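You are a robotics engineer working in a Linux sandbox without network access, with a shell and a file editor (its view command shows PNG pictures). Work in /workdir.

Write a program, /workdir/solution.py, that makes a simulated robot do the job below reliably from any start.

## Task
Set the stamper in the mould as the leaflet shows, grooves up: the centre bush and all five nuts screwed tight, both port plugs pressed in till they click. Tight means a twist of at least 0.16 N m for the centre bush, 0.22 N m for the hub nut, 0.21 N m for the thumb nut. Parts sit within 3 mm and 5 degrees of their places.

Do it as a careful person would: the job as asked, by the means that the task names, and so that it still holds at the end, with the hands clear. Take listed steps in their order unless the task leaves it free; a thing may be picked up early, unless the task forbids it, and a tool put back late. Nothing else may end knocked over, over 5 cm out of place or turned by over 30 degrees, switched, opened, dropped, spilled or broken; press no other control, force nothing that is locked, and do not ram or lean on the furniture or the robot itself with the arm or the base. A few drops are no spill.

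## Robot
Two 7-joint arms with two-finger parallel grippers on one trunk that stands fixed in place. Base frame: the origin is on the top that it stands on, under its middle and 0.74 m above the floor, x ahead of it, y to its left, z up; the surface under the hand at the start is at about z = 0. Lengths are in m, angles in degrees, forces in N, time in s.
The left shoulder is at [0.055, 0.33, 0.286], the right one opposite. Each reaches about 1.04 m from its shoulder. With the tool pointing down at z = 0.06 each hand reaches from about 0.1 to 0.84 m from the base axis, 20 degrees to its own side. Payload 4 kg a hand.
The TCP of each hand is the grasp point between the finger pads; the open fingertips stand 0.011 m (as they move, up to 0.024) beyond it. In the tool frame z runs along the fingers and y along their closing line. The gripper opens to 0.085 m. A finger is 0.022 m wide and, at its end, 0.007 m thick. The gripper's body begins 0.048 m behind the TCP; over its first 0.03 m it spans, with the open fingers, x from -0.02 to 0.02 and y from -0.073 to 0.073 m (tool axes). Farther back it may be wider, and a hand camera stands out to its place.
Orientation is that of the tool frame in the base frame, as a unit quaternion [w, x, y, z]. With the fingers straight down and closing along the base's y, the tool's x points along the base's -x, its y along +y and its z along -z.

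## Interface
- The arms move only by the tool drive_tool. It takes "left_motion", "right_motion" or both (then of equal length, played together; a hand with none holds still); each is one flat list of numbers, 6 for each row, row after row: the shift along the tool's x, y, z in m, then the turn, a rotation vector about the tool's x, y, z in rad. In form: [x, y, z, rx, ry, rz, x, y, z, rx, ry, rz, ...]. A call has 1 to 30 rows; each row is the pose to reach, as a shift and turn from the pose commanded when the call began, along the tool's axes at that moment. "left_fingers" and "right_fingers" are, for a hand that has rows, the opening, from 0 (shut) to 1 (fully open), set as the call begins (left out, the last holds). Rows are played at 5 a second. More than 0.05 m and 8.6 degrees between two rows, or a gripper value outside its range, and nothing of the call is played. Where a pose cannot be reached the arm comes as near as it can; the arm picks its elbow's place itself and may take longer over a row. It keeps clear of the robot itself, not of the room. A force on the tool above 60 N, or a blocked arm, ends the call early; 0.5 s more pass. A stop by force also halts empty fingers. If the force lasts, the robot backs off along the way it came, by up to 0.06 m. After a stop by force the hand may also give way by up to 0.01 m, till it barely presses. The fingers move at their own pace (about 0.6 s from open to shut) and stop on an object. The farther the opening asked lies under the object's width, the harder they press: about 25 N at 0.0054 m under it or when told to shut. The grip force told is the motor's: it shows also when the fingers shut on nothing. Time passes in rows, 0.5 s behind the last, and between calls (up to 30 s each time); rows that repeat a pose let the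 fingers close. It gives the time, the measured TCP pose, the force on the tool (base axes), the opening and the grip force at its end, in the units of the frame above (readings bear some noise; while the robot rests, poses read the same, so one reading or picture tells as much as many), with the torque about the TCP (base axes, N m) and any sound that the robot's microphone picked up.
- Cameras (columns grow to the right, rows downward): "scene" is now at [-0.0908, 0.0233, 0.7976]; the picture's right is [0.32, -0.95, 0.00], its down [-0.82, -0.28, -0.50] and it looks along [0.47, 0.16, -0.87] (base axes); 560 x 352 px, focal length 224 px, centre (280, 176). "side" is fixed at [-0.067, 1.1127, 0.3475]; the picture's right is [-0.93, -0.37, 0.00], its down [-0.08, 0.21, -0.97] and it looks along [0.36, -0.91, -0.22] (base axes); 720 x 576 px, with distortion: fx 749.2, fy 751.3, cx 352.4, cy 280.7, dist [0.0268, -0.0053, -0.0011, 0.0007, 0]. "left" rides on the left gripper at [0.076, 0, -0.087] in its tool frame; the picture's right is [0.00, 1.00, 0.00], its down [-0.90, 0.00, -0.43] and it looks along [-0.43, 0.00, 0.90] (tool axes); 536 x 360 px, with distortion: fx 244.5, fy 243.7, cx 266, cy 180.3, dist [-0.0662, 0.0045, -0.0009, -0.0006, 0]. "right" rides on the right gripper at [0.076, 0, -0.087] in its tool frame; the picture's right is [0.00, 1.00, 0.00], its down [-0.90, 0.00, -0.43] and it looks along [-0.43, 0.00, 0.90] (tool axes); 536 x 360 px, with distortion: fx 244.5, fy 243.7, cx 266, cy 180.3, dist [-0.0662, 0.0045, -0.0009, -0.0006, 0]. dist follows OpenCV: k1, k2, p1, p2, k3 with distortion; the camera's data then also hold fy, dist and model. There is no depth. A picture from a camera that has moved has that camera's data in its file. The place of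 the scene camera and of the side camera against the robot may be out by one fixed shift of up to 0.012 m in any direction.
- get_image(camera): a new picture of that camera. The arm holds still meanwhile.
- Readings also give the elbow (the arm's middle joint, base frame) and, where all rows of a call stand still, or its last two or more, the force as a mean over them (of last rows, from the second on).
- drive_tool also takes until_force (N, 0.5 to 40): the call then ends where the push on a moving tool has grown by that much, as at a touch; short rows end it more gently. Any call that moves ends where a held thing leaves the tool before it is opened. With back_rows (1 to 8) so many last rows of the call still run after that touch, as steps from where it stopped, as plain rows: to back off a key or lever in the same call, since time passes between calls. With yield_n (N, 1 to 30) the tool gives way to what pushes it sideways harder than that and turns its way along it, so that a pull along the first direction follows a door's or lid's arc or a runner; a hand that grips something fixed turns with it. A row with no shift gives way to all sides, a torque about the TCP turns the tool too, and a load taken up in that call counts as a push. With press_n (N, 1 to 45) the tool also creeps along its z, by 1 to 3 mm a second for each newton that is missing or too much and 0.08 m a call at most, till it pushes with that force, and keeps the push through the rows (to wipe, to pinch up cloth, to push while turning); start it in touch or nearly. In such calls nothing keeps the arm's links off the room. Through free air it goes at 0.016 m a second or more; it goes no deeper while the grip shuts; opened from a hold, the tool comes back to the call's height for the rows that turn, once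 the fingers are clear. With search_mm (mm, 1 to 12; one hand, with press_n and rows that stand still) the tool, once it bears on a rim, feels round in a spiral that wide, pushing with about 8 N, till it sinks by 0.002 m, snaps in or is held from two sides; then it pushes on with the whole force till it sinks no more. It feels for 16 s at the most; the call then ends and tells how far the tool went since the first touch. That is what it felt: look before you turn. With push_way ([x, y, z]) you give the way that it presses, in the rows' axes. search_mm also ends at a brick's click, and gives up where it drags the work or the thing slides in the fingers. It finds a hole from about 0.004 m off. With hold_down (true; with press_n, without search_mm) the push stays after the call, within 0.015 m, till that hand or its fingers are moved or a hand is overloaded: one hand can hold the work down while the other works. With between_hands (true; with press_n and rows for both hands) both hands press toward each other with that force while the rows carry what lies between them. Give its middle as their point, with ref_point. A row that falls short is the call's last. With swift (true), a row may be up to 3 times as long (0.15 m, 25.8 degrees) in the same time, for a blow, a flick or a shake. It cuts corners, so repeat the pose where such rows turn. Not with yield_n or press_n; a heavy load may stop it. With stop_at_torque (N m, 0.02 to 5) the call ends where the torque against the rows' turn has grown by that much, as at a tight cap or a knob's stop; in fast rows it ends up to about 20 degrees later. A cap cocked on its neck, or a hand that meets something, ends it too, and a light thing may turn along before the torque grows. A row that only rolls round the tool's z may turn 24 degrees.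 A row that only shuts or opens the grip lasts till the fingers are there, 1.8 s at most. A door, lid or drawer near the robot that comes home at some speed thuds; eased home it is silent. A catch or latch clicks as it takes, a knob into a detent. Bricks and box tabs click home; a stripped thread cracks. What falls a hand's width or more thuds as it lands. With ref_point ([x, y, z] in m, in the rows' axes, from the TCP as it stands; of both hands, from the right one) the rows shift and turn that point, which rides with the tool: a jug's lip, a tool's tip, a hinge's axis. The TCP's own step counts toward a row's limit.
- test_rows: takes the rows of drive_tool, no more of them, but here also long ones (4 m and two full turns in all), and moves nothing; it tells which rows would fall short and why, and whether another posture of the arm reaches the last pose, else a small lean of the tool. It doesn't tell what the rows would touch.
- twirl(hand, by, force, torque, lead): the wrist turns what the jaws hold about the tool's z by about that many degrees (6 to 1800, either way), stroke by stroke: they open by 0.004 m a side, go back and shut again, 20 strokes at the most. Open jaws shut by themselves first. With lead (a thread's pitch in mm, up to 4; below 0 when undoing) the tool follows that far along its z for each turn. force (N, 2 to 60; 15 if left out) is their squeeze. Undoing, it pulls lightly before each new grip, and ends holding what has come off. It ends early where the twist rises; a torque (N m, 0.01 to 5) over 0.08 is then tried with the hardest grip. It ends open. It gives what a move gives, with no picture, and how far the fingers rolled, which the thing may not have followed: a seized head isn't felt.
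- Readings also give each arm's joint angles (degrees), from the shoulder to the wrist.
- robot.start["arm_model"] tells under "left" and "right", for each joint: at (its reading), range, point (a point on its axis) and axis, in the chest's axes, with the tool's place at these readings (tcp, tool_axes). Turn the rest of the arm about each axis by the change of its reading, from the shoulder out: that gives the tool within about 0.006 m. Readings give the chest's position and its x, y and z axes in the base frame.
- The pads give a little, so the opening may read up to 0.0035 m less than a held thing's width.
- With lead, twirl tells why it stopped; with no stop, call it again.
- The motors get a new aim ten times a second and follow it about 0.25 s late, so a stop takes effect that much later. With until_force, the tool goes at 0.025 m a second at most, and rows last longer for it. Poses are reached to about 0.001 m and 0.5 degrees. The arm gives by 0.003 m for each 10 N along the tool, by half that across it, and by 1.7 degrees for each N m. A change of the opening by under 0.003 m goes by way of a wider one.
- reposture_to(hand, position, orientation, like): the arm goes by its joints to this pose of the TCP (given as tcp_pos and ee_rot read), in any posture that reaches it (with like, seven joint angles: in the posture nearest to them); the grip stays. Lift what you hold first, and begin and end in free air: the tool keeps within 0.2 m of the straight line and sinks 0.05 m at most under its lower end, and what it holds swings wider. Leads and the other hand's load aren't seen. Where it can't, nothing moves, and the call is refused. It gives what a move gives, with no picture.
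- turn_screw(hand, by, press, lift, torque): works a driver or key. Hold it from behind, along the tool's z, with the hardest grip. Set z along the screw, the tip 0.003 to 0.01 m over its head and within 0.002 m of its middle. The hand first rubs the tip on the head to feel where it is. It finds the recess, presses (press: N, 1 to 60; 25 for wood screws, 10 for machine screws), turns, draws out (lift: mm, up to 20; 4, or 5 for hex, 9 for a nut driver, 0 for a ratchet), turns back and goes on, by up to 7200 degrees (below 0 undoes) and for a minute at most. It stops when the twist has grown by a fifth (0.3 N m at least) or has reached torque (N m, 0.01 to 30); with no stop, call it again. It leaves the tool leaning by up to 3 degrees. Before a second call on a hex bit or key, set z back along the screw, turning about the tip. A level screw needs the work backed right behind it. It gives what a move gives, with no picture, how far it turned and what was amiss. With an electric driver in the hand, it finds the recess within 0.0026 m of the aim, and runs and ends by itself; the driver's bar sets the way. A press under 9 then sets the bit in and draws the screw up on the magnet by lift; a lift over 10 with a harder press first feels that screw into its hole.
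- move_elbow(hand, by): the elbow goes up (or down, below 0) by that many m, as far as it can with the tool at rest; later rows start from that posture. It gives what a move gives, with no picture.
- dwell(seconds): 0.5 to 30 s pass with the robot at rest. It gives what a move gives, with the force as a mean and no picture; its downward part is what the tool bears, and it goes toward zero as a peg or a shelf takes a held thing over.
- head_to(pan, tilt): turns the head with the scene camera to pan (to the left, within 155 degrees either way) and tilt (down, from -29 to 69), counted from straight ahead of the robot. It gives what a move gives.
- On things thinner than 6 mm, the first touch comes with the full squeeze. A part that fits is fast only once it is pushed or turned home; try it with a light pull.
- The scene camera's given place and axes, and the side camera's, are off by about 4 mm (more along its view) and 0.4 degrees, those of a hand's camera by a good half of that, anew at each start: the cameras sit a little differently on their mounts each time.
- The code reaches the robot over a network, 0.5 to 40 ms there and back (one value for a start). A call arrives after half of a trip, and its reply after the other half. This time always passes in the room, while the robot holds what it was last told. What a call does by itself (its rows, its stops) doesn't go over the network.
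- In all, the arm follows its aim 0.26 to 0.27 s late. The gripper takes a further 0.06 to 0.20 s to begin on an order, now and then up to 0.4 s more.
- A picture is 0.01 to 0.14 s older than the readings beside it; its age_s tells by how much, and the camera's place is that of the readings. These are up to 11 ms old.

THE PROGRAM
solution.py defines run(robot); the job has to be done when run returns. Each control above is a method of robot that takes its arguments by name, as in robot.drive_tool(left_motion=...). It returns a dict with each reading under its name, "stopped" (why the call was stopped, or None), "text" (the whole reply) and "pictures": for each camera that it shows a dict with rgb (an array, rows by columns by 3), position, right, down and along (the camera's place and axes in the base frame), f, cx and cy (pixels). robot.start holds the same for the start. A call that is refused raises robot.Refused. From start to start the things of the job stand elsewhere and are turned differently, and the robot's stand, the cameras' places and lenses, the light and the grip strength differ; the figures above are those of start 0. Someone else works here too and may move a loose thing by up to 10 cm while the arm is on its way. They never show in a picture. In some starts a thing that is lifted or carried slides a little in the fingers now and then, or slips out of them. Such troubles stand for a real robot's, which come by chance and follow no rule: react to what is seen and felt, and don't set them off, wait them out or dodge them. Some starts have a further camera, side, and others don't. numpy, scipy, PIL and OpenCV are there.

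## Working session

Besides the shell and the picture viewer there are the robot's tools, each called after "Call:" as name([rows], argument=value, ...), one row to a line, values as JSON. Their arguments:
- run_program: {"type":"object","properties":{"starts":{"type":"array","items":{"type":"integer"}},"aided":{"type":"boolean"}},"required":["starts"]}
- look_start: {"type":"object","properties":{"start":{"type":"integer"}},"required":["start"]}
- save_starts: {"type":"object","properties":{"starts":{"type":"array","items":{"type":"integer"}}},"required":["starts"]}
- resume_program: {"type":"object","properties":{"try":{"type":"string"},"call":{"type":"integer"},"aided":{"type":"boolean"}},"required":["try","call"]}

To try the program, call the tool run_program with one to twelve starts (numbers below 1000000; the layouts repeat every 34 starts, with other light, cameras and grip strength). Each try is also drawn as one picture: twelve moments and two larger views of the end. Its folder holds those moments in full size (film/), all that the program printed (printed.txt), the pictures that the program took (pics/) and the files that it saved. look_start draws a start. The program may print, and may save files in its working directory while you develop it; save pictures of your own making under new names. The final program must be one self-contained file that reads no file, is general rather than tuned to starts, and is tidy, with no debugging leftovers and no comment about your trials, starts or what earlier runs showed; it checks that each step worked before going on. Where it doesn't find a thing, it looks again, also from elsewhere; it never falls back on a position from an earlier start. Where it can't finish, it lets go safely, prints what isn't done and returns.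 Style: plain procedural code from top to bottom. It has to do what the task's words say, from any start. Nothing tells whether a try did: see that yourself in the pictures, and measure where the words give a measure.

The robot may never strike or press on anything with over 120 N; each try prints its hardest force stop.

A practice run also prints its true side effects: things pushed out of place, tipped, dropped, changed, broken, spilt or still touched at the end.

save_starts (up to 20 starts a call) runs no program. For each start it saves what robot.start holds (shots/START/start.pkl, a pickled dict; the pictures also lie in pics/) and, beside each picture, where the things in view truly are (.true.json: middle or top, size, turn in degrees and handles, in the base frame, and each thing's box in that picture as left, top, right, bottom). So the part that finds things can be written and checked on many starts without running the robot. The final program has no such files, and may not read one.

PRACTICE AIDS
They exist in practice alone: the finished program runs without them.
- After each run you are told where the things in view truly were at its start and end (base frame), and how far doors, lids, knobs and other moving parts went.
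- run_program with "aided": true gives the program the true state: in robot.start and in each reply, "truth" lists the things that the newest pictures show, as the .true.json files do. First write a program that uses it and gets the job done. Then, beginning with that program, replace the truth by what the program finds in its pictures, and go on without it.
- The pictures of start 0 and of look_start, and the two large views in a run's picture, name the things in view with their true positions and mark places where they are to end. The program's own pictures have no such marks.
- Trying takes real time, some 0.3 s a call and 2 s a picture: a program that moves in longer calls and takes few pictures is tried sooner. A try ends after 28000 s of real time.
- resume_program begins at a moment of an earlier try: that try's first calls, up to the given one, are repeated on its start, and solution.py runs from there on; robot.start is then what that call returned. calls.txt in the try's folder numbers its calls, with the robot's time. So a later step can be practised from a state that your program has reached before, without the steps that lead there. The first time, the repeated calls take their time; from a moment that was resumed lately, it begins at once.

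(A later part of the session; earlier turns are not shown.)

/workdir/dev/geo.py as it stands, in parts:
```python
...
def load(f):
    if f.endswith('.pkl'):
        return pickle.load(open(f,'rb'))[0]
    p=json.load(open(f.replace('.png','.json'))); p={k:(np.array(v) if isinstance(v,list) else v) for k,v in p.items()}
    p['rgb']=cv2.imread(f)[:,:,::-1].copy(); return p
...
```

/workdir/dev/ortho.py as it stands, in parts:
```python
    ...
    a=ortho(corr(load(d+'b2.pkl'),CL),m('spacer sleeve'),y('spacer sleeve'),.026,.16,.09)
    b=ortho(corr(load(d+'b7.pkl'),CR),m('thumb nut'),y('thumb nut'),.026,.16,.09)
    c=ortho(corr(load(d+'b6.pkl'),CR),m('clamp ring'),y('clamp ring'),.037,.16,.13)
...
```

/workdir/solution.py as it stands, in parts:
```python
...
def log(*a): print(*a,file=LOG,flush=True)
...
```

View /tmp/m.png

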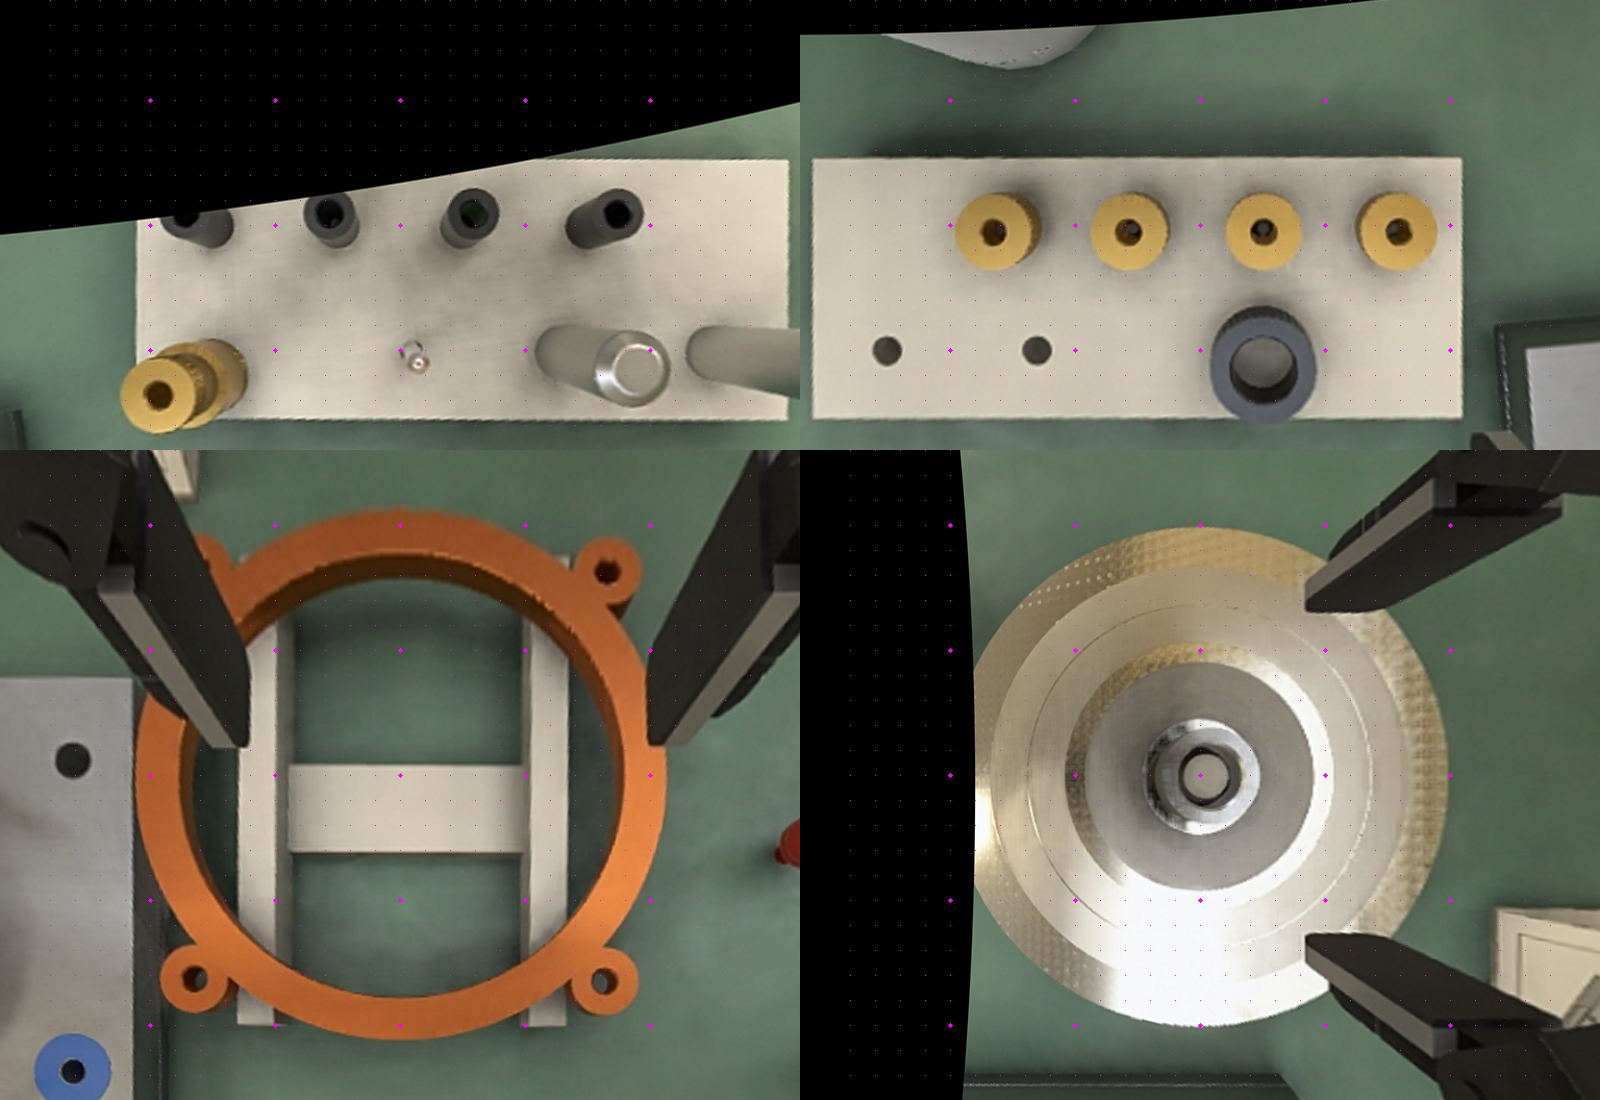

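```bash
cd /workdir
cat > src/1_models.py <<'E'
"""Sets a stamper in its mould, step by step as the leaflet shows.

Lengths are in m and angles in degrees. A pose is a 4 x 4 matrix in the base frame; a thing's own
frame has its origin in the middle of its foot and z up.
"""
import cv2
import numpy as np
from scipy.spatial.transform import Rotation

MM = 0.001
HANDS = ('left', 'right')
SIDE = {'left': 1, 'right': -1}
OTHER = {'left': 'right', 'right': 'left'}

# The robot
UPPER_ARM, FOREARM, WRIST_TO_TCP = 0.421, 0.314, 0.3095
FULL_GAP, PAD_HALF_WIDTH, PAD_LENGTH = 0.085, 0.011, 0.0375
CAMERA_MOUNT = np.array([[0, -0.90266, -0.43035, 0.0756],
                         [1, 0, 0, 0],
                         [0, -0.43035, 0.90266, -0.0869],
                         [0, 0, 0, 1]])

# The mould and the two trays, in their own frames (mm)
PLATE_TOP, PLATEN_TOP, STUD_TOP, TRAY_TOP = 28, 58, 82, 26
STUDS = [(82, 82), (-82, -82), (82, -82), (-82, 82)]
PILLAR_HOLES = [(85, 135), (85, -135)]
PORTS = {'red': (-45, 135), 'blue': (-45, -135)}
TRAY_SLOTS = {
    'sleeve tray': [('sleeve', x, 25, TRAY_TOP) for x in (-100, -50, 0, 50)]
                   + [('pin', -20, -25, 4), ('pillar', 100, -25, 8), ('pillar', 40, -25, 8)],
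    'nut tray': [('thumb nut', x, 25, TRAY_TOP) for x in (100, 50, 0, -50)]}

# The parts (mm). profile: (radius, height) from foot to top; bore: radius of the hole along the
# axis; width: between the pads; zone: the heights between which the pads may lie.
PLUG = dict(profile=[(4.5, 0), (4.5, 12), (11, 12), (11, 34)], bore=0, width=22, zone=(15, 34))
PARTS = {
    'bush': dict(profile=[(15, 0), (15, 30), (11, 30), (11, 54)], bore=4, width=21.5,
                 zone=(33, 54), colour='brass'),
    'stamper': dict(profile=[(100, 0), (100, 1.5), (18, 1.5), (18, 13)], bore=12, width=36,
                    zone=(4, 13), colour='steel'),
    'hub nut': dict(profile=[(20, 0), (20, 14)], bore=12, width=40, zone=(3, 14), colour='black'),
    'pin': dict(profile=[(3.5, 0), (3.5, 76)], bore=0, width=7, zone=(50, 76), colour='steel'),
    'sleeve': dict(profile=[(9, 0), (9, 31)], bore=5, width=18, zone=(12, 31), colour='black'),
    'ring': dict(profile=[(106, 0), (106, 12)], bore=88, width=18, zone=(3, 12), colour='orange'),
    'thumb nut': dict(profile=[(14, 0), (14, 16)], bore=4.5, width=28, zone=(3, 16), colour='brass'),
    'pillar': dict(profile=[(7, 0), (7, 18), (11, 18), (11, 86), (7.5, 90)], bore=0, width=22,
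                   zone=(45, 86), colour='steel'),
    'red plug': dict(PLUG, colour='red'),
    'blue plug': dict(PLUG, colour='blue')}

# What the program knows as it goes: the robot, its last readings, both hands and the things found.
state = {}


# ---------------------------------------------------------------------------------------------
# Poses and shapes
# ---------------------------------------------------------------------------------------------

def shift(x=0.0, y=0.0, z=0.0):
    """A pure shift; arrays give a stack of poses."""
    x, y, z = np.broadcast_arrays(x, y, z)
    pose = np.tile(np.eye(4), x.shape + (1, 1))
    pose[..., 0, 3], pose[..., 1, 3], pose[..., 2, 3] = x, y, z
    return pose


def turn(axis, angle):
    """A pure turn about 'x', 'y' or 'z'; an array gives a stack of poses."""
    i, j = {'x': (1, 2), 'y': (2, 0), 'z': (0, 1)}[axis]
    pose = np.tile(np.eye(4), np.shape(angle) + (1, 1))
    pose[..., i, i] = pose[..., j, j] = cos(angle)
    pose[..., j, i], pose[..., i, j] = sin(angle), -sin(angle)
    return pose


def sin(angle):
    return np.sin(np.radians(angle))


def cos(angle):
    return np.cos(np.radians(angle))


def angle_of(y, x):
    return np.degrees(np.arctan2(y, x))


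def wrap(angle):
    return (angle + 180) % 360 - 180


def length(vectors):
    return np.linalg.norm(vectors, axis=-1)


def unit(vectors):
    return vectors / (length(vectors)[..., None] + 1e-12)


def dot(a, b):
    return (a * b).sum(-1)


def inverse(pose):
    return np.linalg.inv(pose)


def rotated(pose, vectors):
    return vectors @ np.swapaxes(pose[..., :3, :3], -1, -2)


def placed(pose, points):
    """Points given in a frame (or in each of a stack of frames), in the frame around it."""
    return rotated(pose, np.atleast_2d(points)) + pose[..., None, :3, 3]


def nudge(step):
    """The pose for a shift (m) and a rotation vector (rad), six numbers in all."""
    pose = shift(*step[:3])
    pose[:3, :3] = Rotation.from_rotvec(step[3:]).as_matrix()
    return pose


def tilt_of(pose):
    return np.degrees(np.arccos(np.clip(pose[..., 2, 2], -1, 1)))


def yaw_of(pose):
    return angle_of(pose[..., 1, 0], pose[..., 0, 0])


def angle_between(a, b):
    trace = (a[..., :3, :3] * b[..., :3, :3]).sum((-1, -2))
    return np.degrees(np.arccos(np.clip((trace - 1) / 2, -1, 1)))


def attitude(azimuth, lean=0.0, roll=0.0):
    """A tool that points down, its camera toward azimuth; lean swings the camera upward."""
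    return turn('z', azimuth) @ turn('x', roll) @ turn('y', -np.asarray(lean)) @ turn('x', 180)


def grid(*axes):
    return [values.ravel() for values in np.meshgrid(*axes, indexing='ij')]


def circle(x, y, z, radius, count=16):
    """Points of a level circle given in mm, each with its tangent: count x 6, in m."""
    a = np.arange(count) * 360 / count
    points = np.c_[x + radius * cos(a), y + radius * sin(a), np.full(count, z)] * MM
    return np.c_[points, -sin(a), cos(a), np.zeros(count)]


def line(start, end, count):
    """Points of a straight line given in mm, each with its tangent."""
    start, way = np.array(start, float), np.subtract(end, start)
    points = start + way * (np.arange(count)[:, None] + 0.5) / count
    return np.c_[points * MM, np.tile(unit(way), (count, 1))]


def rectangle(half_x, half_y, z, pitch):
    corners = [(half_x, half_y, z), (-half_x, half_y, z), (-half_x, -half_y, z), (half_x, -half_y, z)]
    return np.vstack([line(corners[i - 1], corners[i], int(2 * (half_x if i % 2 else half_y) / pitch))
                      for i in range(4)])


def drum(x, y, radius, low, high):
    count = 12 if radius < 30 else 32
    return np.vstack([circle(x, y, z, radius, count)[:, :3] for z in (low, high)])


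def block(xs, ys, zs):
    return np.column_stack(grid(xs, ys, zs)) * MM


def height_of(kind):
    return PARTS[kind]['profile'][-1][1] * MM


def radius_of(kind):
    return max(radius for radius, _ in PARTS[kind]['profile']) * MM


def middle_of(thing):
    return placed(thing['pose'], [0, 0, height_of(thing['kind']) / 2])[0]


def pieces(kind):
    """A thing's body as convex pieces, each given by its corner points."""
    if kind == 'mould':
        return ([block((-120, 120), (-160, 160), (0, PLATE_TOP)), drum(0, 0, 86, 0, PLATEN_TOP)]
                + [drum(x, y, 4, 0, STUD_TOP) for x, y in STUDS])
    if kind in TRAY_SLOTS:
        return [block((-130, 130), (-52, 52), (0, TRAY_TOP))]
    if kind == 'stamper stand':
        return [drum(0, 0, 60, 0, 44), drum(0, 0, 10, 0, 54)]
    if kind == 'ring stand':
        return [block((-106, 106), (-75, 75), (0, 25))]
    if kind == 'ring':
        band = np.stack([circle(0, 0, z, r, 32)[:, :3] for r in (88, 106) for z in (0, 12)], 1)
        return ([np.vstack([band[i - 1], band[i]]) for i in range(32)]
                + [drum(x, y, 13.5, 0, 12) for x, y in STUDS])
    profile = PARTS[kind]['profile']
    return [np.vstack([drum(0, 0, r0, z0, z0), drum(0, 0, r1, z1, z1)])
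            for (r0, z0), (r1, z1) in zip(profile, profile[1:]) if z1 > z0]


def fingertip(gap):
    """How far the fingertips stand beyond the TCP at this opening."""
    return np.sqrt(0.0575 ** 2 - (gap / 2 - 0.0057) ** 2) - 0.0331


def hand_pieces(gap):
    """The hand as convex pieces in the tool frame, each given by points over its skin."""
    tip, pad = fingertip(gap) / MM, gap / 2 / MM
    # Each piece runs between two sections (z, half of x, least y, most y) and has that many layers.
    finger = [((tip, 11, pad, pad + 7.5), (tip - 38, 11, pad, pad + 7.5), 6),
              ((tip - 6, 7, pad + 7, pad + 9), (tip - 38, 8, pad + 7, pad + 19), 5),
              ((tip - 37, 14, pad, pad + 20), (tip - 52, 19, pad, pad + 32), 3),
              ((tip - 52, 19, pad, pad + 32), (-85, 20, 8, 70), 4)]
    body = [((-63, 20, 0, 36), (-85, 38, 0, 40), 2),
            ((-85, 42, 0, 42), (-350, 44, 0, 44), 12)]
    result = []
    for first, last, layers in finger + body:
        points = np.vstack([block(np.linspace(-x, x, 4), (y0, y1), z)
                            for z, x, y0, y1 in np.linspace(first, last, layers)])
        result += [points, points * [1, -1, 1]]
    return result + [block((45, 70, 98), (-25, 0, 25), (-78, -100, -125))]
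E
cat > src/2_motion.py <<'E'


# ---------------------------------------------------------------------------------------------
# What the arms can reach, and what is in their way
# ---------------------------------------------------------------------------------------------

MAP_CELL, MAP_CORNER, MAP_SHAPE = 0.002, np.array([-0.2, -1.1]), (1100, 600)


def relief(margins, without=None):
    """Height maps of the bench with all things known, one for each margin around them."""
    bodies = [placed(thing['pose'], piece) for thing in state['things']
              if thing is not without and thing['pose'] is not None for piece in pieces(thing['kind'])]
    if state['mould']['pose'] is not None:
        # The leaflet leans back behind the mould; beside the mat stand other benches.
        around = [block((135 + 20 * i, 600), (-300, 300), (0, 30 * i + 30)) for i in range(10)]
        around += [block((-400, 600), (side * 680, side * 1500), (0, 160)) for side in (1, -1)]
        bodies += [placed(state['mould']['pose'], piece) for piece in around]
    heights = np.zeros(MAP_SHAPE, np.float32)
    for body in sorted(bodies, key=lambda points: points[:, 2].max()):
        corners = np.round((body[:, :2] - MAP_CORNER) / MAP_CELL).astype(np.int32)
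        cv2.fillConvexPoly(heights, cv2.convexHull(corners), float(body[:, 2].max()))
    sizes = [2 * round(margin / MAP_CELL) + 1 for margin in margins]
    return [cv2.dilate(heights, cv2.getStructuringElement(cv2.MORPH_ELLIPSE, (n, n))) for n in sizes]


def height_at(heights, points):
    cells = np.round((points[..., :2] - MAP_CORNER) / MAP_CELL).astype(int)
    return heights[cells[..., 1].clip(0, MAP_SHAPE[0] - 1), cells[..., 0].clip(0, MAP_SHAPE[1] - 1)]


def headroom(heights, poses, points):
    """For each pose, how far the lowest of the points that ride with it stays over the relief."""
    points = placed(poses, points)
    return (points[..., 2] - height_at(heights, points)).min(-1)


def to_polar(hand, poses):
    """Poses as the wrist's distance and bearing from the shoulder, height, twist, lean and roll."""
    wrist = poses[..., :3, 3] - WRIST_TO_TCP * poses[..., :3, 2] - state[hand]['shoulder']
    bearing = angle_of(wrist[..., 1], wrist[..., 0])
    azimuth = angle_of(poses[..., 0, 1], -poses[..., 1, 1])
    return np.stack([length(wrist[..., :2]), bearing, poses[..., 2, 3], wrap(azimuth - bearing),
                     angle_of(poses[..., 2, 0], -poses[..., 2, 2]),
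                     -np.degrees(np.arcsin(poses[..., 2, 1]))], -1)


def from_polar(hand, polar):
    distance, bearing, z, twist, lean, roll = np.moveaxis(np.asarray(polar, float), -1, 0)
    poses = attitude(bearing + twist, lean, roll)
    wrist = state[hand]['shoulder'][:2] + np.stack([distance * cos(bearing), distance * sin(bearing)], -1)
    poses[..., :2, 3] = wrist + WRIST_TO_TCP * poses[..., :2, 2]
    poses[..., 2, 3] = z
    return poses


def posture(hand, poses):
    """With the elbow up: how many degrees the joints keep from their ends, and the elbow's place."""
    along, across = poses[:, :3, 2], poses[:, :3, 0]
    wrist = poses[:, :3, 3] - WRIST_TO_TCP * along - state[hand]['shoulder']
    out, up = unit(wrist * [1, 1, 0]), np.array([0, 0, 1.0])
    fold = (length(wrist) ** 2 - UPPER_ARM ** 2 - FOREARM ** 2) / (2 * UPPER_ARM * FOREARM)
    j4 = np.degrees(np.arccos(fold.clip(-1, 1)))
    j2 = (angle_of(length(wrist[:, :2]), wrist[:, 2])
          - angle_of(FOREARM * sin(j4), UPPER_ARM + FOREARM * cos(j4)))
    forearm = sin(j2 + j4)[:, None] * out + cos(j2 + j4)[:, None] * up
    sideways = np.cross(up, out)
    j5 = angle_of(dot(along, sideways), dot(along, np.cross(sideways, forearm)))
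    j6 = np.degrees(np.arccos(dot(along, forearm).clip(-1, 1)))
    j7 = angle_of(dot(across, np.cross(along, forearm)), dot(across, forearm))
    twist = to_polar(hand, poses)[:, 3]
    slack = np.min([143 - j4, j4 - 18, 100 - abs(j5), 113 - j6, j6 - 12, 160 - abs(j7), 170 - abs(twist)], 0)
    return slack, state[hand]['shoulder'] + UPPER_ARM * (sin(j2)[:, None] * out + cos(j2)[:, None] * up)


def distance_to_rod(points, start, end):
    way = np.subtract(end, start)
    share = (dot(points - start, way) / dot(way, way)).clip(0, 1)
    return length(points - start - share[..., None] * way)


def body_clearance(hand, poses, points, elbows):
    """For each pose, how far the points that ride with the tool keep from the robot itself."""
    points = placed(poses, points)
    rods = [(state[h]['shoulder'] * [1, 1, 0], state[h]['shoulder'], 0.05) for h in HANDS]
    rods += [(state[hand]['shoulder'], elbows[:, None], 0.05),
             ((0, 0, 0), (0, 0, 0.05), 0.055), ((0, 0, 0.09), (0.07, 0, 0.09), 0.03),
             ((0, 0, 0.1), (-0.1, 0, 0.8), 0.03)]
    return np.min([distance_to_rod(points, a, b).min(-1) - radius for a, b, radius in rods], 0)


def strain(hand, poses, gaps, maps):
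    """How awkward each pose of the tool is: infinite where it cannot or must not be taken."""
    slack, elbows = posture(hand, poses)
    cost = np.where(slack > 0, np.maximum(0, 1 - slack / 15), np.inf)
    able = np.flatnonzero(slack > 0)
    if len(able):
        points = np.vstack([piece for gap in gaps for piece in hand_pieces(gap)])
        clearance = body_clearance(hand, poses[able], points[::3], elbows[able])
        cost[able] += np.where(clearance > 0.012, 4 * np.maximum(0, 1 - clearance / 0.06), np.inf)
        for heights, price in zip(maps, (np.inf, 3, 1)):
            cost[able] += np.where(headroom(heights, poses[able], points) > 0.0005, 0, price)
    return cost


def effort(hand, poses, start=None):
    """A small cost for the way from the start (or from where the hand is) to each pose."""
    change = abs(to_polar(hand, poses) - to_polar(hand, state[hand]['pose'] if start is None else start))
    return change[..., 1] / 100 + change[..., 3] / 200


def in_rows(path, step=0.044, step_angle=8.0):
    """Rows along a path of poses, none longer than the steps, easing in and out."""
    cost = np.maximum(length(np.diff(path[:, :3, 3], axis=0)) / step,
                      angle_between(path[:-1], path[1:]) / step_angle)
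    marks = np.r_[0, np.cumsum(cost + 1e-6)]
    shares = np.r_[0.5, np.ones(max(0, int(np.ceil(marks[-1] - 1.15)))), 0.5, 0.15]
    at = np.interp(np.cumsum(shares) / shares.sum() * marks[-1], marks, np.arange(len(path)))
    before = np.minimum(at.astype(int), len(path) - 2)
    return np.array([between(path[i], path[i + 1], t - i) for i, t in zip(before, at)])


def between(start, end, share):
    spin = Rotation.from_matrix(start[:3, :3].T @ end[:3, :3]).as_rotvec()
    pose = start @ nudge(np.r_[0, 0, 0, share * spin])
    pose[:3, 3] += share * (end[:3, 3] - start[:3, 3])
    return pose


def routes(hand, start, goal, gap, load=None):
    """Rows of the ways from start to goal that swing about the shoulder and pass over everything."""
    points = np.vstack(hand_pieces(gap))[::2]
    if load is not None:
        points = np.vstack([points, placed(load['in hand'], np.vstack(pieces(load['kind'])))])
    heights, = relief([0.014], without=load)
    first, last = to_polar(hand, start), to_polar(hand, goal)
    share = np.linspace(0, 1, 61)[:, None]
    bulge = np.minimum(1, 4 * np.minimum(share, 1 - share))[:, 0]
    for distance in (None, 0.42, 0.55):
        polar = first + (last - first) * share
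        if distance:
            polar[:, 3:] = (first + (last - first) * (2 * share - 0.5).clip(0, 1))[:, 3:]
            polar[:, 0] += bulge * (distance - polar[:, 0])
        path = from_polar(hand, polar)
        needed = path[:, 2, 3] + np.maximum(0, 0.015 - headroom(heights, path, points))
        path[:, 2, 3] = np.minimum(np.maximum.accumulate(needed), np.maximum.accumulate(needed[::-1])[::-1])
        path = np.concatenate([[start], path, [goal]])
        slack, elbows = posture(hand, path)
        clearance = body_clearance(hand, path, points, elbows)
        if slack.min() >= min(-3, slack[0] - 1) and clearance.min() >= min(0.03, *clearance[[0, -1]] - 0.004):
            yield in_rows(path)


# ---------------------------------------------------------------------------------------------
# Moving
# ---------------------------------------------------------------------------------------------

def reading(hand, name):
    return np.array(state['readings'][f'{hand}_{name}'], float)


def position_of(hand):
    return reading(hand, 'tcp_pos') - state[hand]['bias']


def motion(hand, poses):
    """The argument that takes a hand through the poses, from the pose commanded now."""
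    steps = inverse(state[hand]['pose']) @ np.asarray(poses)
    rows = np.c_[steps[:, :3, 3], Rotation.from_matrix(steps[:, :3, :3]).as_rotvec()]
    return {f'{hand}_motion': rows.round(6).ravel().tolist()}


def camera_pose(picture):
    pose = shift(*picture['position'])
    pose[:3, :3] = np.column_stack([picture['right'], picture['down'], picture['along']])
    return pose


def tool_pose(picture):
    """The tool's pose, from the place of its camera."""
    pose = camera_pose(picture) @ inverse(CAMERA_MOUNT)
    pose[:3, :3] = Rotation.from_matrix(pose[:3, :3]).as_matrix()
    return pose


def take_over_pose(hand, doubt):
    """Takes the measured pose as the commanded one, which it is to within the doubt."""
    state[hand]['pose'] = tool_pose(state['robot'].get_image(camera=hand)['pictures'][hand])
    state[hand]['variance'] = doubt ** 2


def drive(hand, poses, gap=None, **options):
    """Plays the poses as rows. Gives why the call ended early, or None."""
    arm, poses = state[hand], np.asarray(poses)
    if gap is not None:
        arm['gap'] = gap
        options[f'{hand}_fingers'] = float(gap / FULL_GAP)
    for part in np.array_split(poses, -(-len(poses) // 30)):
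        track = np.concatenate([[arm['pose']], part])
        reply = state['readings'] = state['robot'].drive_tool(**motion(hand, part), **options)
        stop = reply['stopped'] or ('out of reach' if 'out of reach' in reply['text'] else None)
        arm['pose'] = part[-1].copy()
        if stop and "row's line" in stop:
            arm['pose'][2, 3] = position_of(hand)[2] - 0.0003 * reading(hand, 'wrist_force')[2]
        elif stop or 'press_n' in options:
            take_over_pose(hand, 0.0003 if stop else 0.002)
        else:
            # The tool rests scattered about the commanded pose, the more so the faster it came.
            steps = length(np.diff(track[:, :3, 3], axis=0))
            arm['variance'] += (0.0015 * steps.sum()) ** 2
            if steps.sum() > 0.003 and length(reading(hand, 'wrist_force')) < 5:
                scatter = 0.0005 if steps[-3:].max() < 0.0035 else 0.0013
                gain = arm['variance'] / (arm['variance'] + scatter ** 2)
                arm['pose'][:3, 3] += gain * (position_of(hand) - arm['pose'][:3, 3])
                arm['variance'] *= 1 - gain
        if stop:
            return stop
    return None


def glide(hand, goal, step=0.02, **options):
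    """Goes straight to the goal in even rows."""
    start = state[hand]['pose']
    count = int(max(length(goal[:3, 3] - start[:3, 3]) / step, angle_between(start, goal) / 6)) + 1
    return drive(hand, [between(start, goal, (i + 1) / count) for i in range(count)], **options)


def rise(hand, by, step=0.012):
    return glide(hand, shift(z=by) @ state[hand]['pose'], step)


def lower(hand, goal, step=0.012, **options):
    """Comes down on the goal from right above it, the last few millimetres slowly."""
    above = max(0, state[hand]['pose'][2, 3] - goal[2, 3])
    heights = np.r_[np.arange(0, min(above, 0.006), min(step, 0.002)), np.arange(0.006, above, step), above]
    return drive(hand, shift(z=heights[::-1]) @ goal, **options)


def set_fingers(hand, gap):
    """Opens or shuts the fingers, and gives the opening that they come to."""
    drive(hand, [state[hand]['pose']], gap)
    return float(reading(hand, 'finger_gap'))


def playable(hand, poses):
    """Whether the robot says that it can take the hand through the poses from where it is."""
    poses = np.asarray(poses)
    chosen = np.unique(np.linspace(0, len(poses) - 1, 30).round().astype(int))
    try:
        reply = state['robot'].test_rows(**motion(hand, poses[chosen]))
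    except state['robot'].Refused:
        return False
    return f'{hand} hand would fall short' not in reply


def travel(hand, goal, gap=None, then=()):
    """Takes the hand through the air to the goal, if it can go on from there through `then`."""
    arm = state[hand]
    if not state[OTHER[hand]]['parked']:
        park(OTHER[hand])
    for rows in routes(hand, arm['pose'], goal, max(gap or 0, reading(hand, 'finger_gap')), arm['load']):
        if playable(hand, [*rows, *then]):
            arm['parked'] = False
            return drive(hand, rows, gap) is None
    return False


def park(hand):
    """Swings an arm out to its own side, clear of the bench and of the other arm."""
    arm = state[hand]
    goal = from_polar(hand, [0.42, 105 * SIDE[hand], 0.28, 0, 0, 0])
    for _ in range(3):
        for rows in routes(hand, arm['pose'], goal, reading(hand, 'finger_gap'), arm['load']):
            if playable(hand, rows) and drive(hand, rows) is None:
                arm['parked'] = True
                return
        polar = to_polar(hand, arm['pose'])
        glide(hand, from_polar(hand, polar + [np.clip(0.42 - polar[0], -0.05, 0.05), 0, 0.04, 0, 0, 0]))
E
```

```text
(no output)
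```

```bash
cd /workdir && python3 - <<'E'
s=open('src/2_motion.py').read()
s=s.replace('''def in_rows(path, step=0.044, step_angle=8.0):
    """Rows along a path of poses, none longer than the steps, easing in and out."""
    cost = np.maximum(length(np.diff(path[:, :3, 3], axis=0)) / step,
                      angle_between(path[:-1], path[1:]) / step_angle)
    marks = np.r_[0, np.cumsum(cost + 1e-6)]
''','''def row_marks(path):
    """How many full rows it takes to each pose of a path."""
    rows = np.maximum(length(np.diff(path[:, :3, 3], axis=0)) / 0.044, angle_between(path[:-1], path[1:]) / 8)
    return np.r_[0, np.cumsum(rows + 1e-6)]


def in_rows(path):
    """Rows along a path of poses, easing in and out."""
    marks = row_marks(path)
''')
s=s.replace('''        needed = path[:, 2, 3] + np.maximum(0, 0.015 - headroom(heights, path, points))
''','''        needed, marks = path[:, 2, 3] + 0.015 - headroom(heights, path, points), row_marks(path)
        needed = np.where(abs(marks - marks[:, None]) < 0.8, needed, 0).max(1).clip(path[:, 2, 3])
''')
open('src/2_motion.py','w').write(s)
E
cat > src/3_vision.py <<'E'


# ---------------------------------------------------------------------------------------------
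# Pictures
# ---------------------------------------------------------------------------------------------

def ramp(values, zero, one):
    return np.clip((values - zero) / (one - zero), 0, 1)


def colour_maps(smooth):
    """How much each pixel looks like each material. The green mat gives the colour balance."""
    level = np.log(smooth + 6)
    red, green, blue = np.moveaxis(level, 2, 0)
    on_mat = (green - red > 0.08) & (green > blue) & (smooth[..., 1] > 50)
    mat = np.median(level[on_mat], 0) if on_mat.mean() > 0.02 else np.log([94, 113, 96])
    red, green, blue = np.moveaxis(level - mat, 2, 0)
    warm, cool, light = red - green - 0.21, blue - green - 0.1, np.max([red, green, blue], 0)
    hue, chroma = angle_of(cool, warm), np.hypot(warm, cool)
    maps = {'mat': ramp(warm, -0.07, -0.13) * ramp(cool, 0.12, 0.04) * ramp(light, -1.3, -0.9),
            'red': ramp(chroma, 0.3, 0.5) * ramp(abs(hue), 30, 20),
            'blue': ramp(chroma, 0.3, 0.45) * ramp(abs(hue - 128), 42, 30),
            'orange': ramp(chroma, 0.3, 0.45) * ramp(abs(hue + 40), 21, 14),
            'brass': ramp(chroma, 0.25, 0.4) * ramp(abs(hue + 72), 22, 14)}
    grey = (1 - maps['mat']) * ramp(chroma, 0.45, 0.3)
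    maps.update(black=grey * ramp(light, 0.2, -0.4), pale=grey * ramp(light, 0.05, 0.35),
                steel=grey * ramp(light, -0.8, -0.4))
    return maps


def make_view(picture, pose):
    """A picture with its camera's pose and the maps that things are matched against."""
    smooth = cv2.GaussianBlur(picture['rgb'].astype(np.float32), (0, 0), 0.7)
    view = dict(picture=picture, pose=pose, smooth=smooth, maps=colour_maps(smooth))
    view['free'] = np.pad(np.ones(np.subtract(smooth.shape[:2], 6), np.uint8), 3)
    return view


def hand_view(hand, picture, gap):
    view = make_view(picture, camera_pose(picture) @ state[hand]['camera error'])
    view['tool'] = tool_pose(picture)
    for piece in hand_pieces(gap)[:10]:
        corners = project(view, placed(view['tool'], piece[piece[:, 2] > -0.076]))
        cv2.fillConvexPoly(view['free'], cv2.convexHull(corners.round().astype(np.int32)), 0)
    view['free'] = cv2.erode(view['free'], np.ones((5, 5), np.uint8))
    return view


def snap(hand):
    picture = state['robot'].get_image(camera=hand)['pictures'][hand]
    return hand_view(hand, picture, reading(hand, 'finger_gap'))


def project(view, points):
    """Pixels of points in the base frame."""
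    picture = view['picture']
    seen = (points - view['pose'][:3, 3]) @ view['pose'][:3, :3]
    depth = np.maximum(seen[..., 2], 0.5 * length(seen[..., :2]) + 1e-6)
    x, y = seen[..., 0] / depth, seen[..., 1] / depth
    k1, k2, p1, p2 = picture.get('dist', np.zeros(4))[:4]
    square = x * x + y * y
    gain = 1 + square * (k1 + square * k2)
    x, y = (x * gain + 2 * p1 * x * y + p2 * (square + 2 * x * x),
            y * gain + 2 * p2 * x * y + p1 * (square + 2 * y * y))
    return np.stack([picture['f'] * x + picture['cx'], picture.get('fy', picture['f']) * y + picture['cy']], -1)


def sample(image, pixels):
    pixels = (pixels + 0.5).astype(int)
    return image[pixels[..., 1].clip(0, image.shape[0] - 1), pixels[..., 0].clip(0, image.shape[1] - 1)]


# ---------------------------------------------------------------------------------------------
# How the things look: their edges, and places on and beside them whose colour is known
# ---------------------------------------------------------------------------------------------

def covered(kind, eye, points, grow, behind_too=False):
    """Whether a round part, grown by so many mm, lies between the eye and each point."""
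    hit = np.zeros(len(points), bool)
    way = points - eye + 1e-9
    profile = PARTS[kind]['profile']
    for (r0, z0), (r1, z1) in zip(profile, profile[1:]):
        if z1 - z0 > max(0, -2 * grow):
            ends = (np.array([[z0 - grow], [z1 + grow]]) * MM - eye[2]) / way[:, 2]
            near, far = ends.min(0).clip(0), ends.max(0).clip(None, np.inf if behind_too else 1)
            share = (-(way[:, :2] @ eye[:2]) / dot(way[:, :2], way[:, :2])).clip(near, far)
            hit |= (near < far) & (length(eye[:2] + share[:, None] * way[:, :2]) < (min(r0, r1) + grow) * MM)
    return hit


def outline(kind, eye):
    """The edges of a thing that show from the eye, as points with tangents, in its own frame."""
    if kind == 'mould':
        edges = [rectangle(120, 160, PLATE_TOP, 12)]
        edges += [circle(x, y, PLATE_TOP, r, n) for x, y in PORTS.values() for r, n in ((16, 24), (4.7, 10))]
        edges += [circle(x, y, PLATE_TOP, 7.5) for x, y in PILLAR_HOLES]
        if not any(thing['kind'] == 'stamper' and thing.get('seated') for thing in state['things']):
            edges += [circle(0, 0, PLATEN_TOP, 86, 48), circle(0, 0, PLATEN_TOP, 15.6)]
        return np.vstack(edges)
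    if kind in TRAY_SLOTS:
        return rectangle(130, 52, TRAY_TOP, 6)
    if kind == 'ring':
        outer = circle(0, 0, 12, 106, 96)
        lugs = np.vstack([circle(x, y, 12, 13.5, 24) for x, y in STUDS])
        return np.vstack([outer[abs(abs(outer[:, 0]) - abs(outer[:, 1])) > 0.02], circle(0, 0, 12, 88, 72),
                          lugs[length(lugs[:, :2]) > 0.109]] + [circle(x, y, 12, 5.2, 12) for x, y in STUDS])
    profile, bore = PARTS[kind]['profile'], PARTS[kind]['bore']
    edges = [circle(0, 0, z, r, int(np.clip(2 * r, 8, 72))) for r, z in profile]
    if bore:
        edges += [circle(0, 0, z, bore, 16) for z in (0, profile[-1][1])]
    for (r0, z0), (r1, z1) in zip(profile, profile[1:]):
        if z1 - z0 >= 5 and length(eye[:2]) > r0 * MM:
            spread = np.degrees(np.arccos(r0 * MM / length(eye[:2])))
            for a in angle_of(eye[1], eye[0]) + np.array([spread, -spread]):
                edges.append(line((r0 * cos(a), r0 * sin(a), z0), (r1 * cos(a), r1 * sin(a), z1),
                                  int((z1 - z0) / 4)))
    edges = np.vstack(edges)
    return edges[~covered(kind, eye, edges[:, :3], -0.05)]


def probes(kind, eye):
    """Groups of points in a thing's frame: (points, material, weight). The weights add up to 1 at best."""
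    if kind == 'mould':
        return ([(circle(x, y, PLATE_TOP, 10, 8), colour, 0.25) for colour, (x, y) in PORTS.items()]
                + [(rectangle(110, 150, PLATE_TOP, 30), 'mat', -0.5), (rectangle(135, 175, 14, 30), 'mat', 0.5)])
    if kind in TRAY_SLOTS:
        part, *_ = TRAY_SLOTS[kind][0]
        row = np.vstack([circle(x, y, z + 14, 5, 4) for _, x, y, z in TRAY_SLOTS[kind][:4]])
        return [(rectangle(124, 46, TRAY_TOP, 18), 'pale', 0.5), (rectangle(138, 60, TRAY_TOP, 18), 'pale', -0.5),
                (rectangle(138, 60, 14, 30), 'mat', 0.2), (row, PARTS[part]['colour'], 0.3)]
    if kind == 'ring':
        return [(circle(0, 0, 10, 97, 32), 'orange', 0.6),
                (np.vstack([circle(x * 1.04, y * 1.04, 10, 6, 4) for x, y in STUDS]), 'orange', 0.4)]
    if kind == 'stamper':
        return [(circle(0, 0, 1, 93, 32), 'mat', -1), (circle(0, 0, 1, 107, 32), 'mat', 0.6),
                (circle(0, 0, 1, 65, 16), 'steel', 0.4)]
    middle = np.array([0, 0, height_of(kind) / 2])
    across = unit(np.cross(eye - middle, [1e-3, 0, 1]))
    upward = unit(np.cross(across, eye - middle))
    size = np.hypot(radius_of(kind), middle[2]) + 0.006
    a, b = grid(np.arange(-size, size, radius_of(kind) / 4), np.linspace(-size, size, 19))
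    points = middle + a[:, None] * across + b[:, None] * upward
    inside = covered(kind, eye, points, -1, True)
    beside = covered(kind, eye, points, 5, True) & ~covered(kind, eye, points, 1, True)
    colour = PARTS[kind]['colour']
    return [(points[inside], colour, 1), (points[beside], colour, -1)]


# ---------------------------------------------------------------------------------------------
# Matching things to pictures
# ---------------------------------------------------------------------------------------------

def eye_in(view, pose):
    return placed(inverse(pose), view['pose'][:3, 3])[0]


def colour_score(views, kind, poses):
    """For each of a stack of like poses, how well the colours fit the thing standing there."""
    groups = [probes(kind, eye_in(view, poses[len(poses) // 2])) for view in views]
    score = 0
    for same in zip(*groups):
        total = count = 0
        for view, (points, colour, weight) in zip(views, same):
            pixels = project(view, placed(poses, points[:, :3]))
            free = sample(view['free'], pixels)
            total += weight * (sample(view['maps'][colour], pixels) * free).mean(-1)
            count += free.mean(-1)
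        score += total / np.maximum(count, 0.6)
    return score


def edge_pixels(view, pose, edges):
    """Where the edges lie in the base frame and in the picture, and their normals in the picture."""
    points = placed(pose, edges[:, :3])
    pixels = project(view, points)
    tangents = unit(project(view, points + 1e-4 * rotated(pose, edges[:, 3:])) - pixels)
    return points, pixels, tangents[..., ::-1] * [1, -1]


def measure_edges(view, kind, pose, reach):
    """Seeks each edge of the thing across itself, so many pixels either way.

    Gives the points found, how their pixels move with them, how far off they are, and how many
    points were in view.
    """
    points, pixels, normals = edge_pixels(view, pose, outline(kind, eye_in(view, pose)))
    steps = np.arange(-reach - 0.5, reach + 0.51, 0.25)
    spots = (pixels[:, None] + normals[:, None] * steps[:, None]).astype(np.float32)
    colours = cv2.remap(view['smooth'], spots[..., 0], spots[..., 1], cv2.INTER_CUBIC)
    slope, steps = length(colours[:, 4:] - colours[:, :-4]), steps[2:-2]
    before, here, after = slope[:, :-2], slope[:, 1:-1], slope[:, 2:]
    peaks = here * ((here >= before) & (here > after)) * sample(view['free'], spots[:, 3:-3])
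    best = np.arange(len(points)), np.argmax(peaks * np.exp(-(steps[1:-1] / reach) ** 2), 1)
    bend = np.minimum(before[best] - 2 * here[best] + after[best], -1e-6)
    offsets = steps[1:-1][best[1]] + 0.125 * (before[best] - after[best]) / bend
    in_view = sample(view['free'], pixels) > 0
    found = in_view & (peaks[best] > 4)
    moves = np.stack([dot(project(view, points + step) - pixels, normals) for step in 1e-5 * np.eye(3)], 1) / 1e-5
    return points[found], moves[found], offsets[found], in_view.sum()


def sensitivity(frame, points, moves):
    """How the edges move in the picture as the points shift along and turn about a frame's axes."""
    return np.c_[moves @ frame[:3, :3], np.cross(points - frame[:3, 3], moves) @ frame[:3, :3]]


def robust_step(matrix, offsets, spread, so_far, scale):
    """The step that best explains the offsets, heedless of strays, given how far it is likely to go."""
    matrix, weights = matrix * spread, 1 / (1 + (offsets / (3 * scale)) ** 2)
    for _ in range(6):
        step = np.linalg.solve((matrix.T * weights) @ matrix + np.eye(len(spread)),
                               (matrix.T * weights) @ offsets - so_far / (spread + 1e-12))
        weights = 1 / (1 + ((offsets - matrix @ step) / scale) ** 2) ** 2
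    return step * spread


def refine(views, kind, pose, spread, reaches=(5, 3, 2, 1.5), frame=None):
    """Lays a thing's edges on those in the pictures.

    spread tells how far it may be out, along (mm) and about (degrees) the axes of the frame.
    Gives the pose, the share of the edges in view that fit, and the share that is in view.
    """
    frame = shift(*pose[:3, 3]) if frame is None else frame
    spread = np.r_[np.multiply(spread[:3], MM), np.radians(spread[3:])]
    start, total = pose, np.zeros(6)
    for reach in reaches:
        points, moves, offsets, in_view = zip(*[measure_edges(view, kind, pose, reach) for view in views])
        matrix, offsets = sensitivity(frame, np.vstack(points), np.vstack(moves)), np.concatenate(offsets)
        step = robust_step(matrix, offsets, spread, total, reach / 2)
        total += step
        pose = frame @ nudge(total) @ inverse(frame) @ start
    count = sum(len(outline(kind, eye_in(view, pose))) for view in views)
    return pose, (abs(offsets - matrix @ step) < 0.7).sum() / max(sum(in_view), 8), sum(in_view) / count


def calibrate(views, mould):
    """Finds how a hand's camera sits on its mount, and the mould, from views of it from all round."""
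    spread = np.array([20, 20, 0, 0, 0, 50, 5, 5, 5, 8, 8, 8]) * MM
    cameras, start, total = [view['pose'] for view in views], mould, np.zeros(12)
    for reach in (10, 8, 6, 4, 3, 2, 1.5, 1.5):
        found = [measure_edges(view, 'mould', mould, reach) for view in views]
        matrix = np.vstack([np.c_[sensitivity(mould, points, moves), -sensitivity(view['pose'], points, moves)]
                            for view, (points, moves, _, _) in zip(views, found)])
        offsets = np.concatenate([offsets for _, _, offsets, _ in found])
        step = robust_step(matrix, offsets, spread, total, reach / 2)
        total += step
        mould = start @ nudge(total[:6])
        for view, camera in zip(views, cameras):
            view['pose'] = camera @ nudge(total[6:])
    fit = (abs(offsets - matrix @ step) < 0.7).sum() / max(sum(count for *_, count in found), 200)
    return nudge(total[6:]), mould, fit


def sweep_large(views, kind, xs, ys, z, yaws):
    """The best place of a large flat thing in a stretch of the bench, and its score."""
    x, y, yaw = grid(np.arange(*xs, 0.012), np.arange(*ys, 0.012), yaws)
    poses = shift(x, y, z) @ turn('z', yaw)
    scores = np.concatenate([colour_score(views, kind, part) for part in np.array_split(poses, len(x) // 4000 + 1)])
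    x, y, yaw = grid(*[np.arange(-0.009, 0.01, 0.003)] * 2, np.arange(-4, 5, 2) if len(yaws) > 1 else [0])
    poses = np.concatenate([shift(x, y) @ pose @ turn('z', yaw) for pose in poses[np.argsort(-scores)[:6]]])
    scores = colour_score(views, kind, poses)
    return poses[np.argmax(scores)], scores.max()
E
cat > dev/build.sh <<'E'
cd /workdir; cat src/[0-9]_*.py > dev/sol.py; cat dev/sol.py "$@" > solution.py
E
cat > dev/off.py <<'E'
import sys,pickle,glob,json,time; sys.path.insert(0,'/workdir/dev')
from sol import *
import sol, geo
np.set_printoptions(precision=2,suppress=True,linewidth=200)
def reset():
    state.clear(); state['mould']=dict(kind='mould',pose=None); state['things']=[state['mould']]
    for h in HANDS: state[h]={'shoulder':np.array([.06,.33*SIDE[h],.286]),'camera error':np.eye(4),'load':None}
    for h in HANDS: state[h]['pose']=from_polar(h,[.42,105*SIDE[h],.28,0,0,0])
def draw(view,items,sc=2,crop=None,mask=True):
    im=view['picture']['rgb'][...,::-1].copy()
    if mask: im[cv2.morphologyEx(view['free'],cv2.MORPH_GRADIENT,np.ones((2,2)))>0]=(255,128,0)
    im=cv2.resize(im,None,fx=sc,fy=sc,interpolation=cv2.INTER_CUBIC)
    for i,(kind,pose) in enumerate(items):
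        for u in project(view,placed(pose,outline(kind,eye_in(view,pose))[:,:3])): cv2.circle(im,tuple(int(v) for v in ((u+.5)*sc-.5)*16),16,[(0,255,0),(255,0,255),(0,255,255)][i%3],-1,cv2.LINE_AA,4)
    if crop is not None:
        c,r=crop; im=cv2.getRectSubPix(im,(int(2*r*sc),int(2*r*sc)),(float(c[0]*sc),float(c[1]*sc)))
    return im
def tile(ims,n,f='/tmp/m.png'):
    h=max(i.shape[0] for i in ims); w=max(i.shape[1] for i in ims); W=np.zeros((h*-(-len(ims)//n),w*n,3),np.uint8)
    for k,i in enumerate(ims): W[h*(k//n):h*(k//n)+i.shape[0],w*(k%n):w*(k%n)+i.shape[1]]=i
    cv2.imwrite(f,W)
reset()
E
sh dev/build.sh; cat > dev/t1.py <<'E'
from off import *
CAL={}
for d in sorted(glob.glob('/workdir/runs/014_*')):
    reset(); t=time.time(); p=geo.load(d+'/scene.pkl'); v=make_view(p,camera_pose(p))
    M,s=sweep_large([v],'mould',(.2,.55),(-.5,.5),0,np.arange(-12,13,8)); M,f,_=refine([v],'mould',M,(10,10,0,0,0,4),(3,2,1.5)); t=time.time()-t
    o=f'{d[-7:]} {t:.1f}s {s:.2f} {f:.2f} {M[:2,3]*1000} {yaw_of(M):.1f}'
    for h in HANDS:
        V=[hand_view(h,geo.load(f'{d}/{h}{k}.pkl'),.085) for k in range(3)]
        M1,s=sweep_large(V,'mould',M[0,3]+np.array([-.024,.025]),M[1,3]+np.array([-.024,.025]),0,yaw_of(M)+np.array([-3,3]))
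        e,M2,f=calibrate(V,M1); CAL[d,h]=e; CAL[d]=M2; o+=f' | {s:.2f} {f:.2f} {M2[:2,3]*1000} {yaw_of(M2):.2f} {e[:3,3]*1000}'
    print(o)
pickle.dump(CAL,open('/workdir/dev/cal14.pkl','wb'))
tile([draw(v,[('mould',M2)],1.5) for v in V[:2]],2)
E
cd dev; python3 t1.py
```

```text
_start0 0.1s 0.97 0.99 [361.25 223.44] 0.1 | 0.88 0.97 [358.81 230.87] 0.22 [-0.36  0.23  3.53] | 0.96 0.96 [359.1  230.68] 0.05 [-1.71  1.92 -3.89]
start15 0.1s 0.87 0.96 [ 372.36 -169.19] 0.5 | 0.98 0.95 [ 358.41 -169.66] 0.06 [0.36 2.53 1.69] | 0.97 0.98 [ 358.46 -169.42] -0.09 [-0.77  0.9  -4.22]
_start2 0.1s 0.88 0.97 [ 376.47 -170.14] -0.4 | 0.96 0.95 [ 358.38 -169.09] -0.14 [ 0.88 -0.66 -2.63] | 0.73 0.97 [ 358.62 -168.87] 0.21 [2.03 0.04 5.05]
start20 0.1s 0.97 1.00 [359.61 224.28] 0.2 | 0.93 0.97 [358.6  230.09] 0.10 [-0.34  0.59  2.21] | 0.90 0.95 [358.68 230.58] -0.09 [-1.88  0.09 -0.07]
start25 0.1s 0.94 0.99 [ 361.14 -279.13] 0.0 | 0.97 0.96 [ 359.69 -269.43] 0.25 [ 2.87  2.46 -1.7 ] | 0.99 0.97 [ 359.71 -269.66] 0.20 [-0.84  0.95 -5.71]
start26 0.1s 0.86 0.97 [376.29  30.56] 0.7 | 0.99 0.97 [358.98  30.86] -0.01 [ 1.41  1.28 -1.26] | 0.93 0.96 [359.25  30.75] 0.17 [1.1  1.48 1.61]
_start3 0.1s 0.88 0.98 [ 364.4  -274.62] -0.0 | 0.98 0.97 [ 359.75 -269.6 ] 0.02 [-0.22  2.09  1.23] | 0.94 0.98 [ 359.64 -269.88] -0.24 [ 3.15  0.16 -2.33]
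start32 0.1s 0.96 1.00 [311.37  30.05] 0.1 | 0.95 0.97 [308.58  30.59] 0.06 [-0.73  1.62 -0.79] | 0.79 0.96 [308.95  30.85] -0.15 [ 1.39 -1.97  4.68]
_start4 0.1s 0.90 0.98 [ 369.16 -275.59] 0.3 | 0.96 0.98 [ 359.49 -269.54] 0.28 [1.52 1.34 0.41] | 1.00 0.99 [ 359.58 -269.84] -0.10 [-2.45  0.31 -4.01]
_start6 0.1s 0.99 0.99 [363.35 244.02] 0.1 | 0.93 0.99 [357.9  229.88] -0.19 [ 1.89 -2.48 -4.33] | 0.96 0.96 [358.12 230.52] -0.02 [0.23 1.86 1.02]
_start7 0.1s 0.88 0.84 [354.71 227.42] -0.1 | 0.91 0.98 [359.4  230.73] 0.12 [ 0.16 -0.34 -3.65] | 0.91 0.97 [359.08 230.22] 0.01 [-0.53  1.66  1.72]
_start9 0.1s 0.90 0.96 [360.28 233.05] -0.1 | 0.86 0.97 [358.85 229.5 ] -0.04 [ 3.32 -0.41  1.37] | 0.96 0.85 [358.56 230.01] -0.27 [-0.57  2.92  0.41]
```

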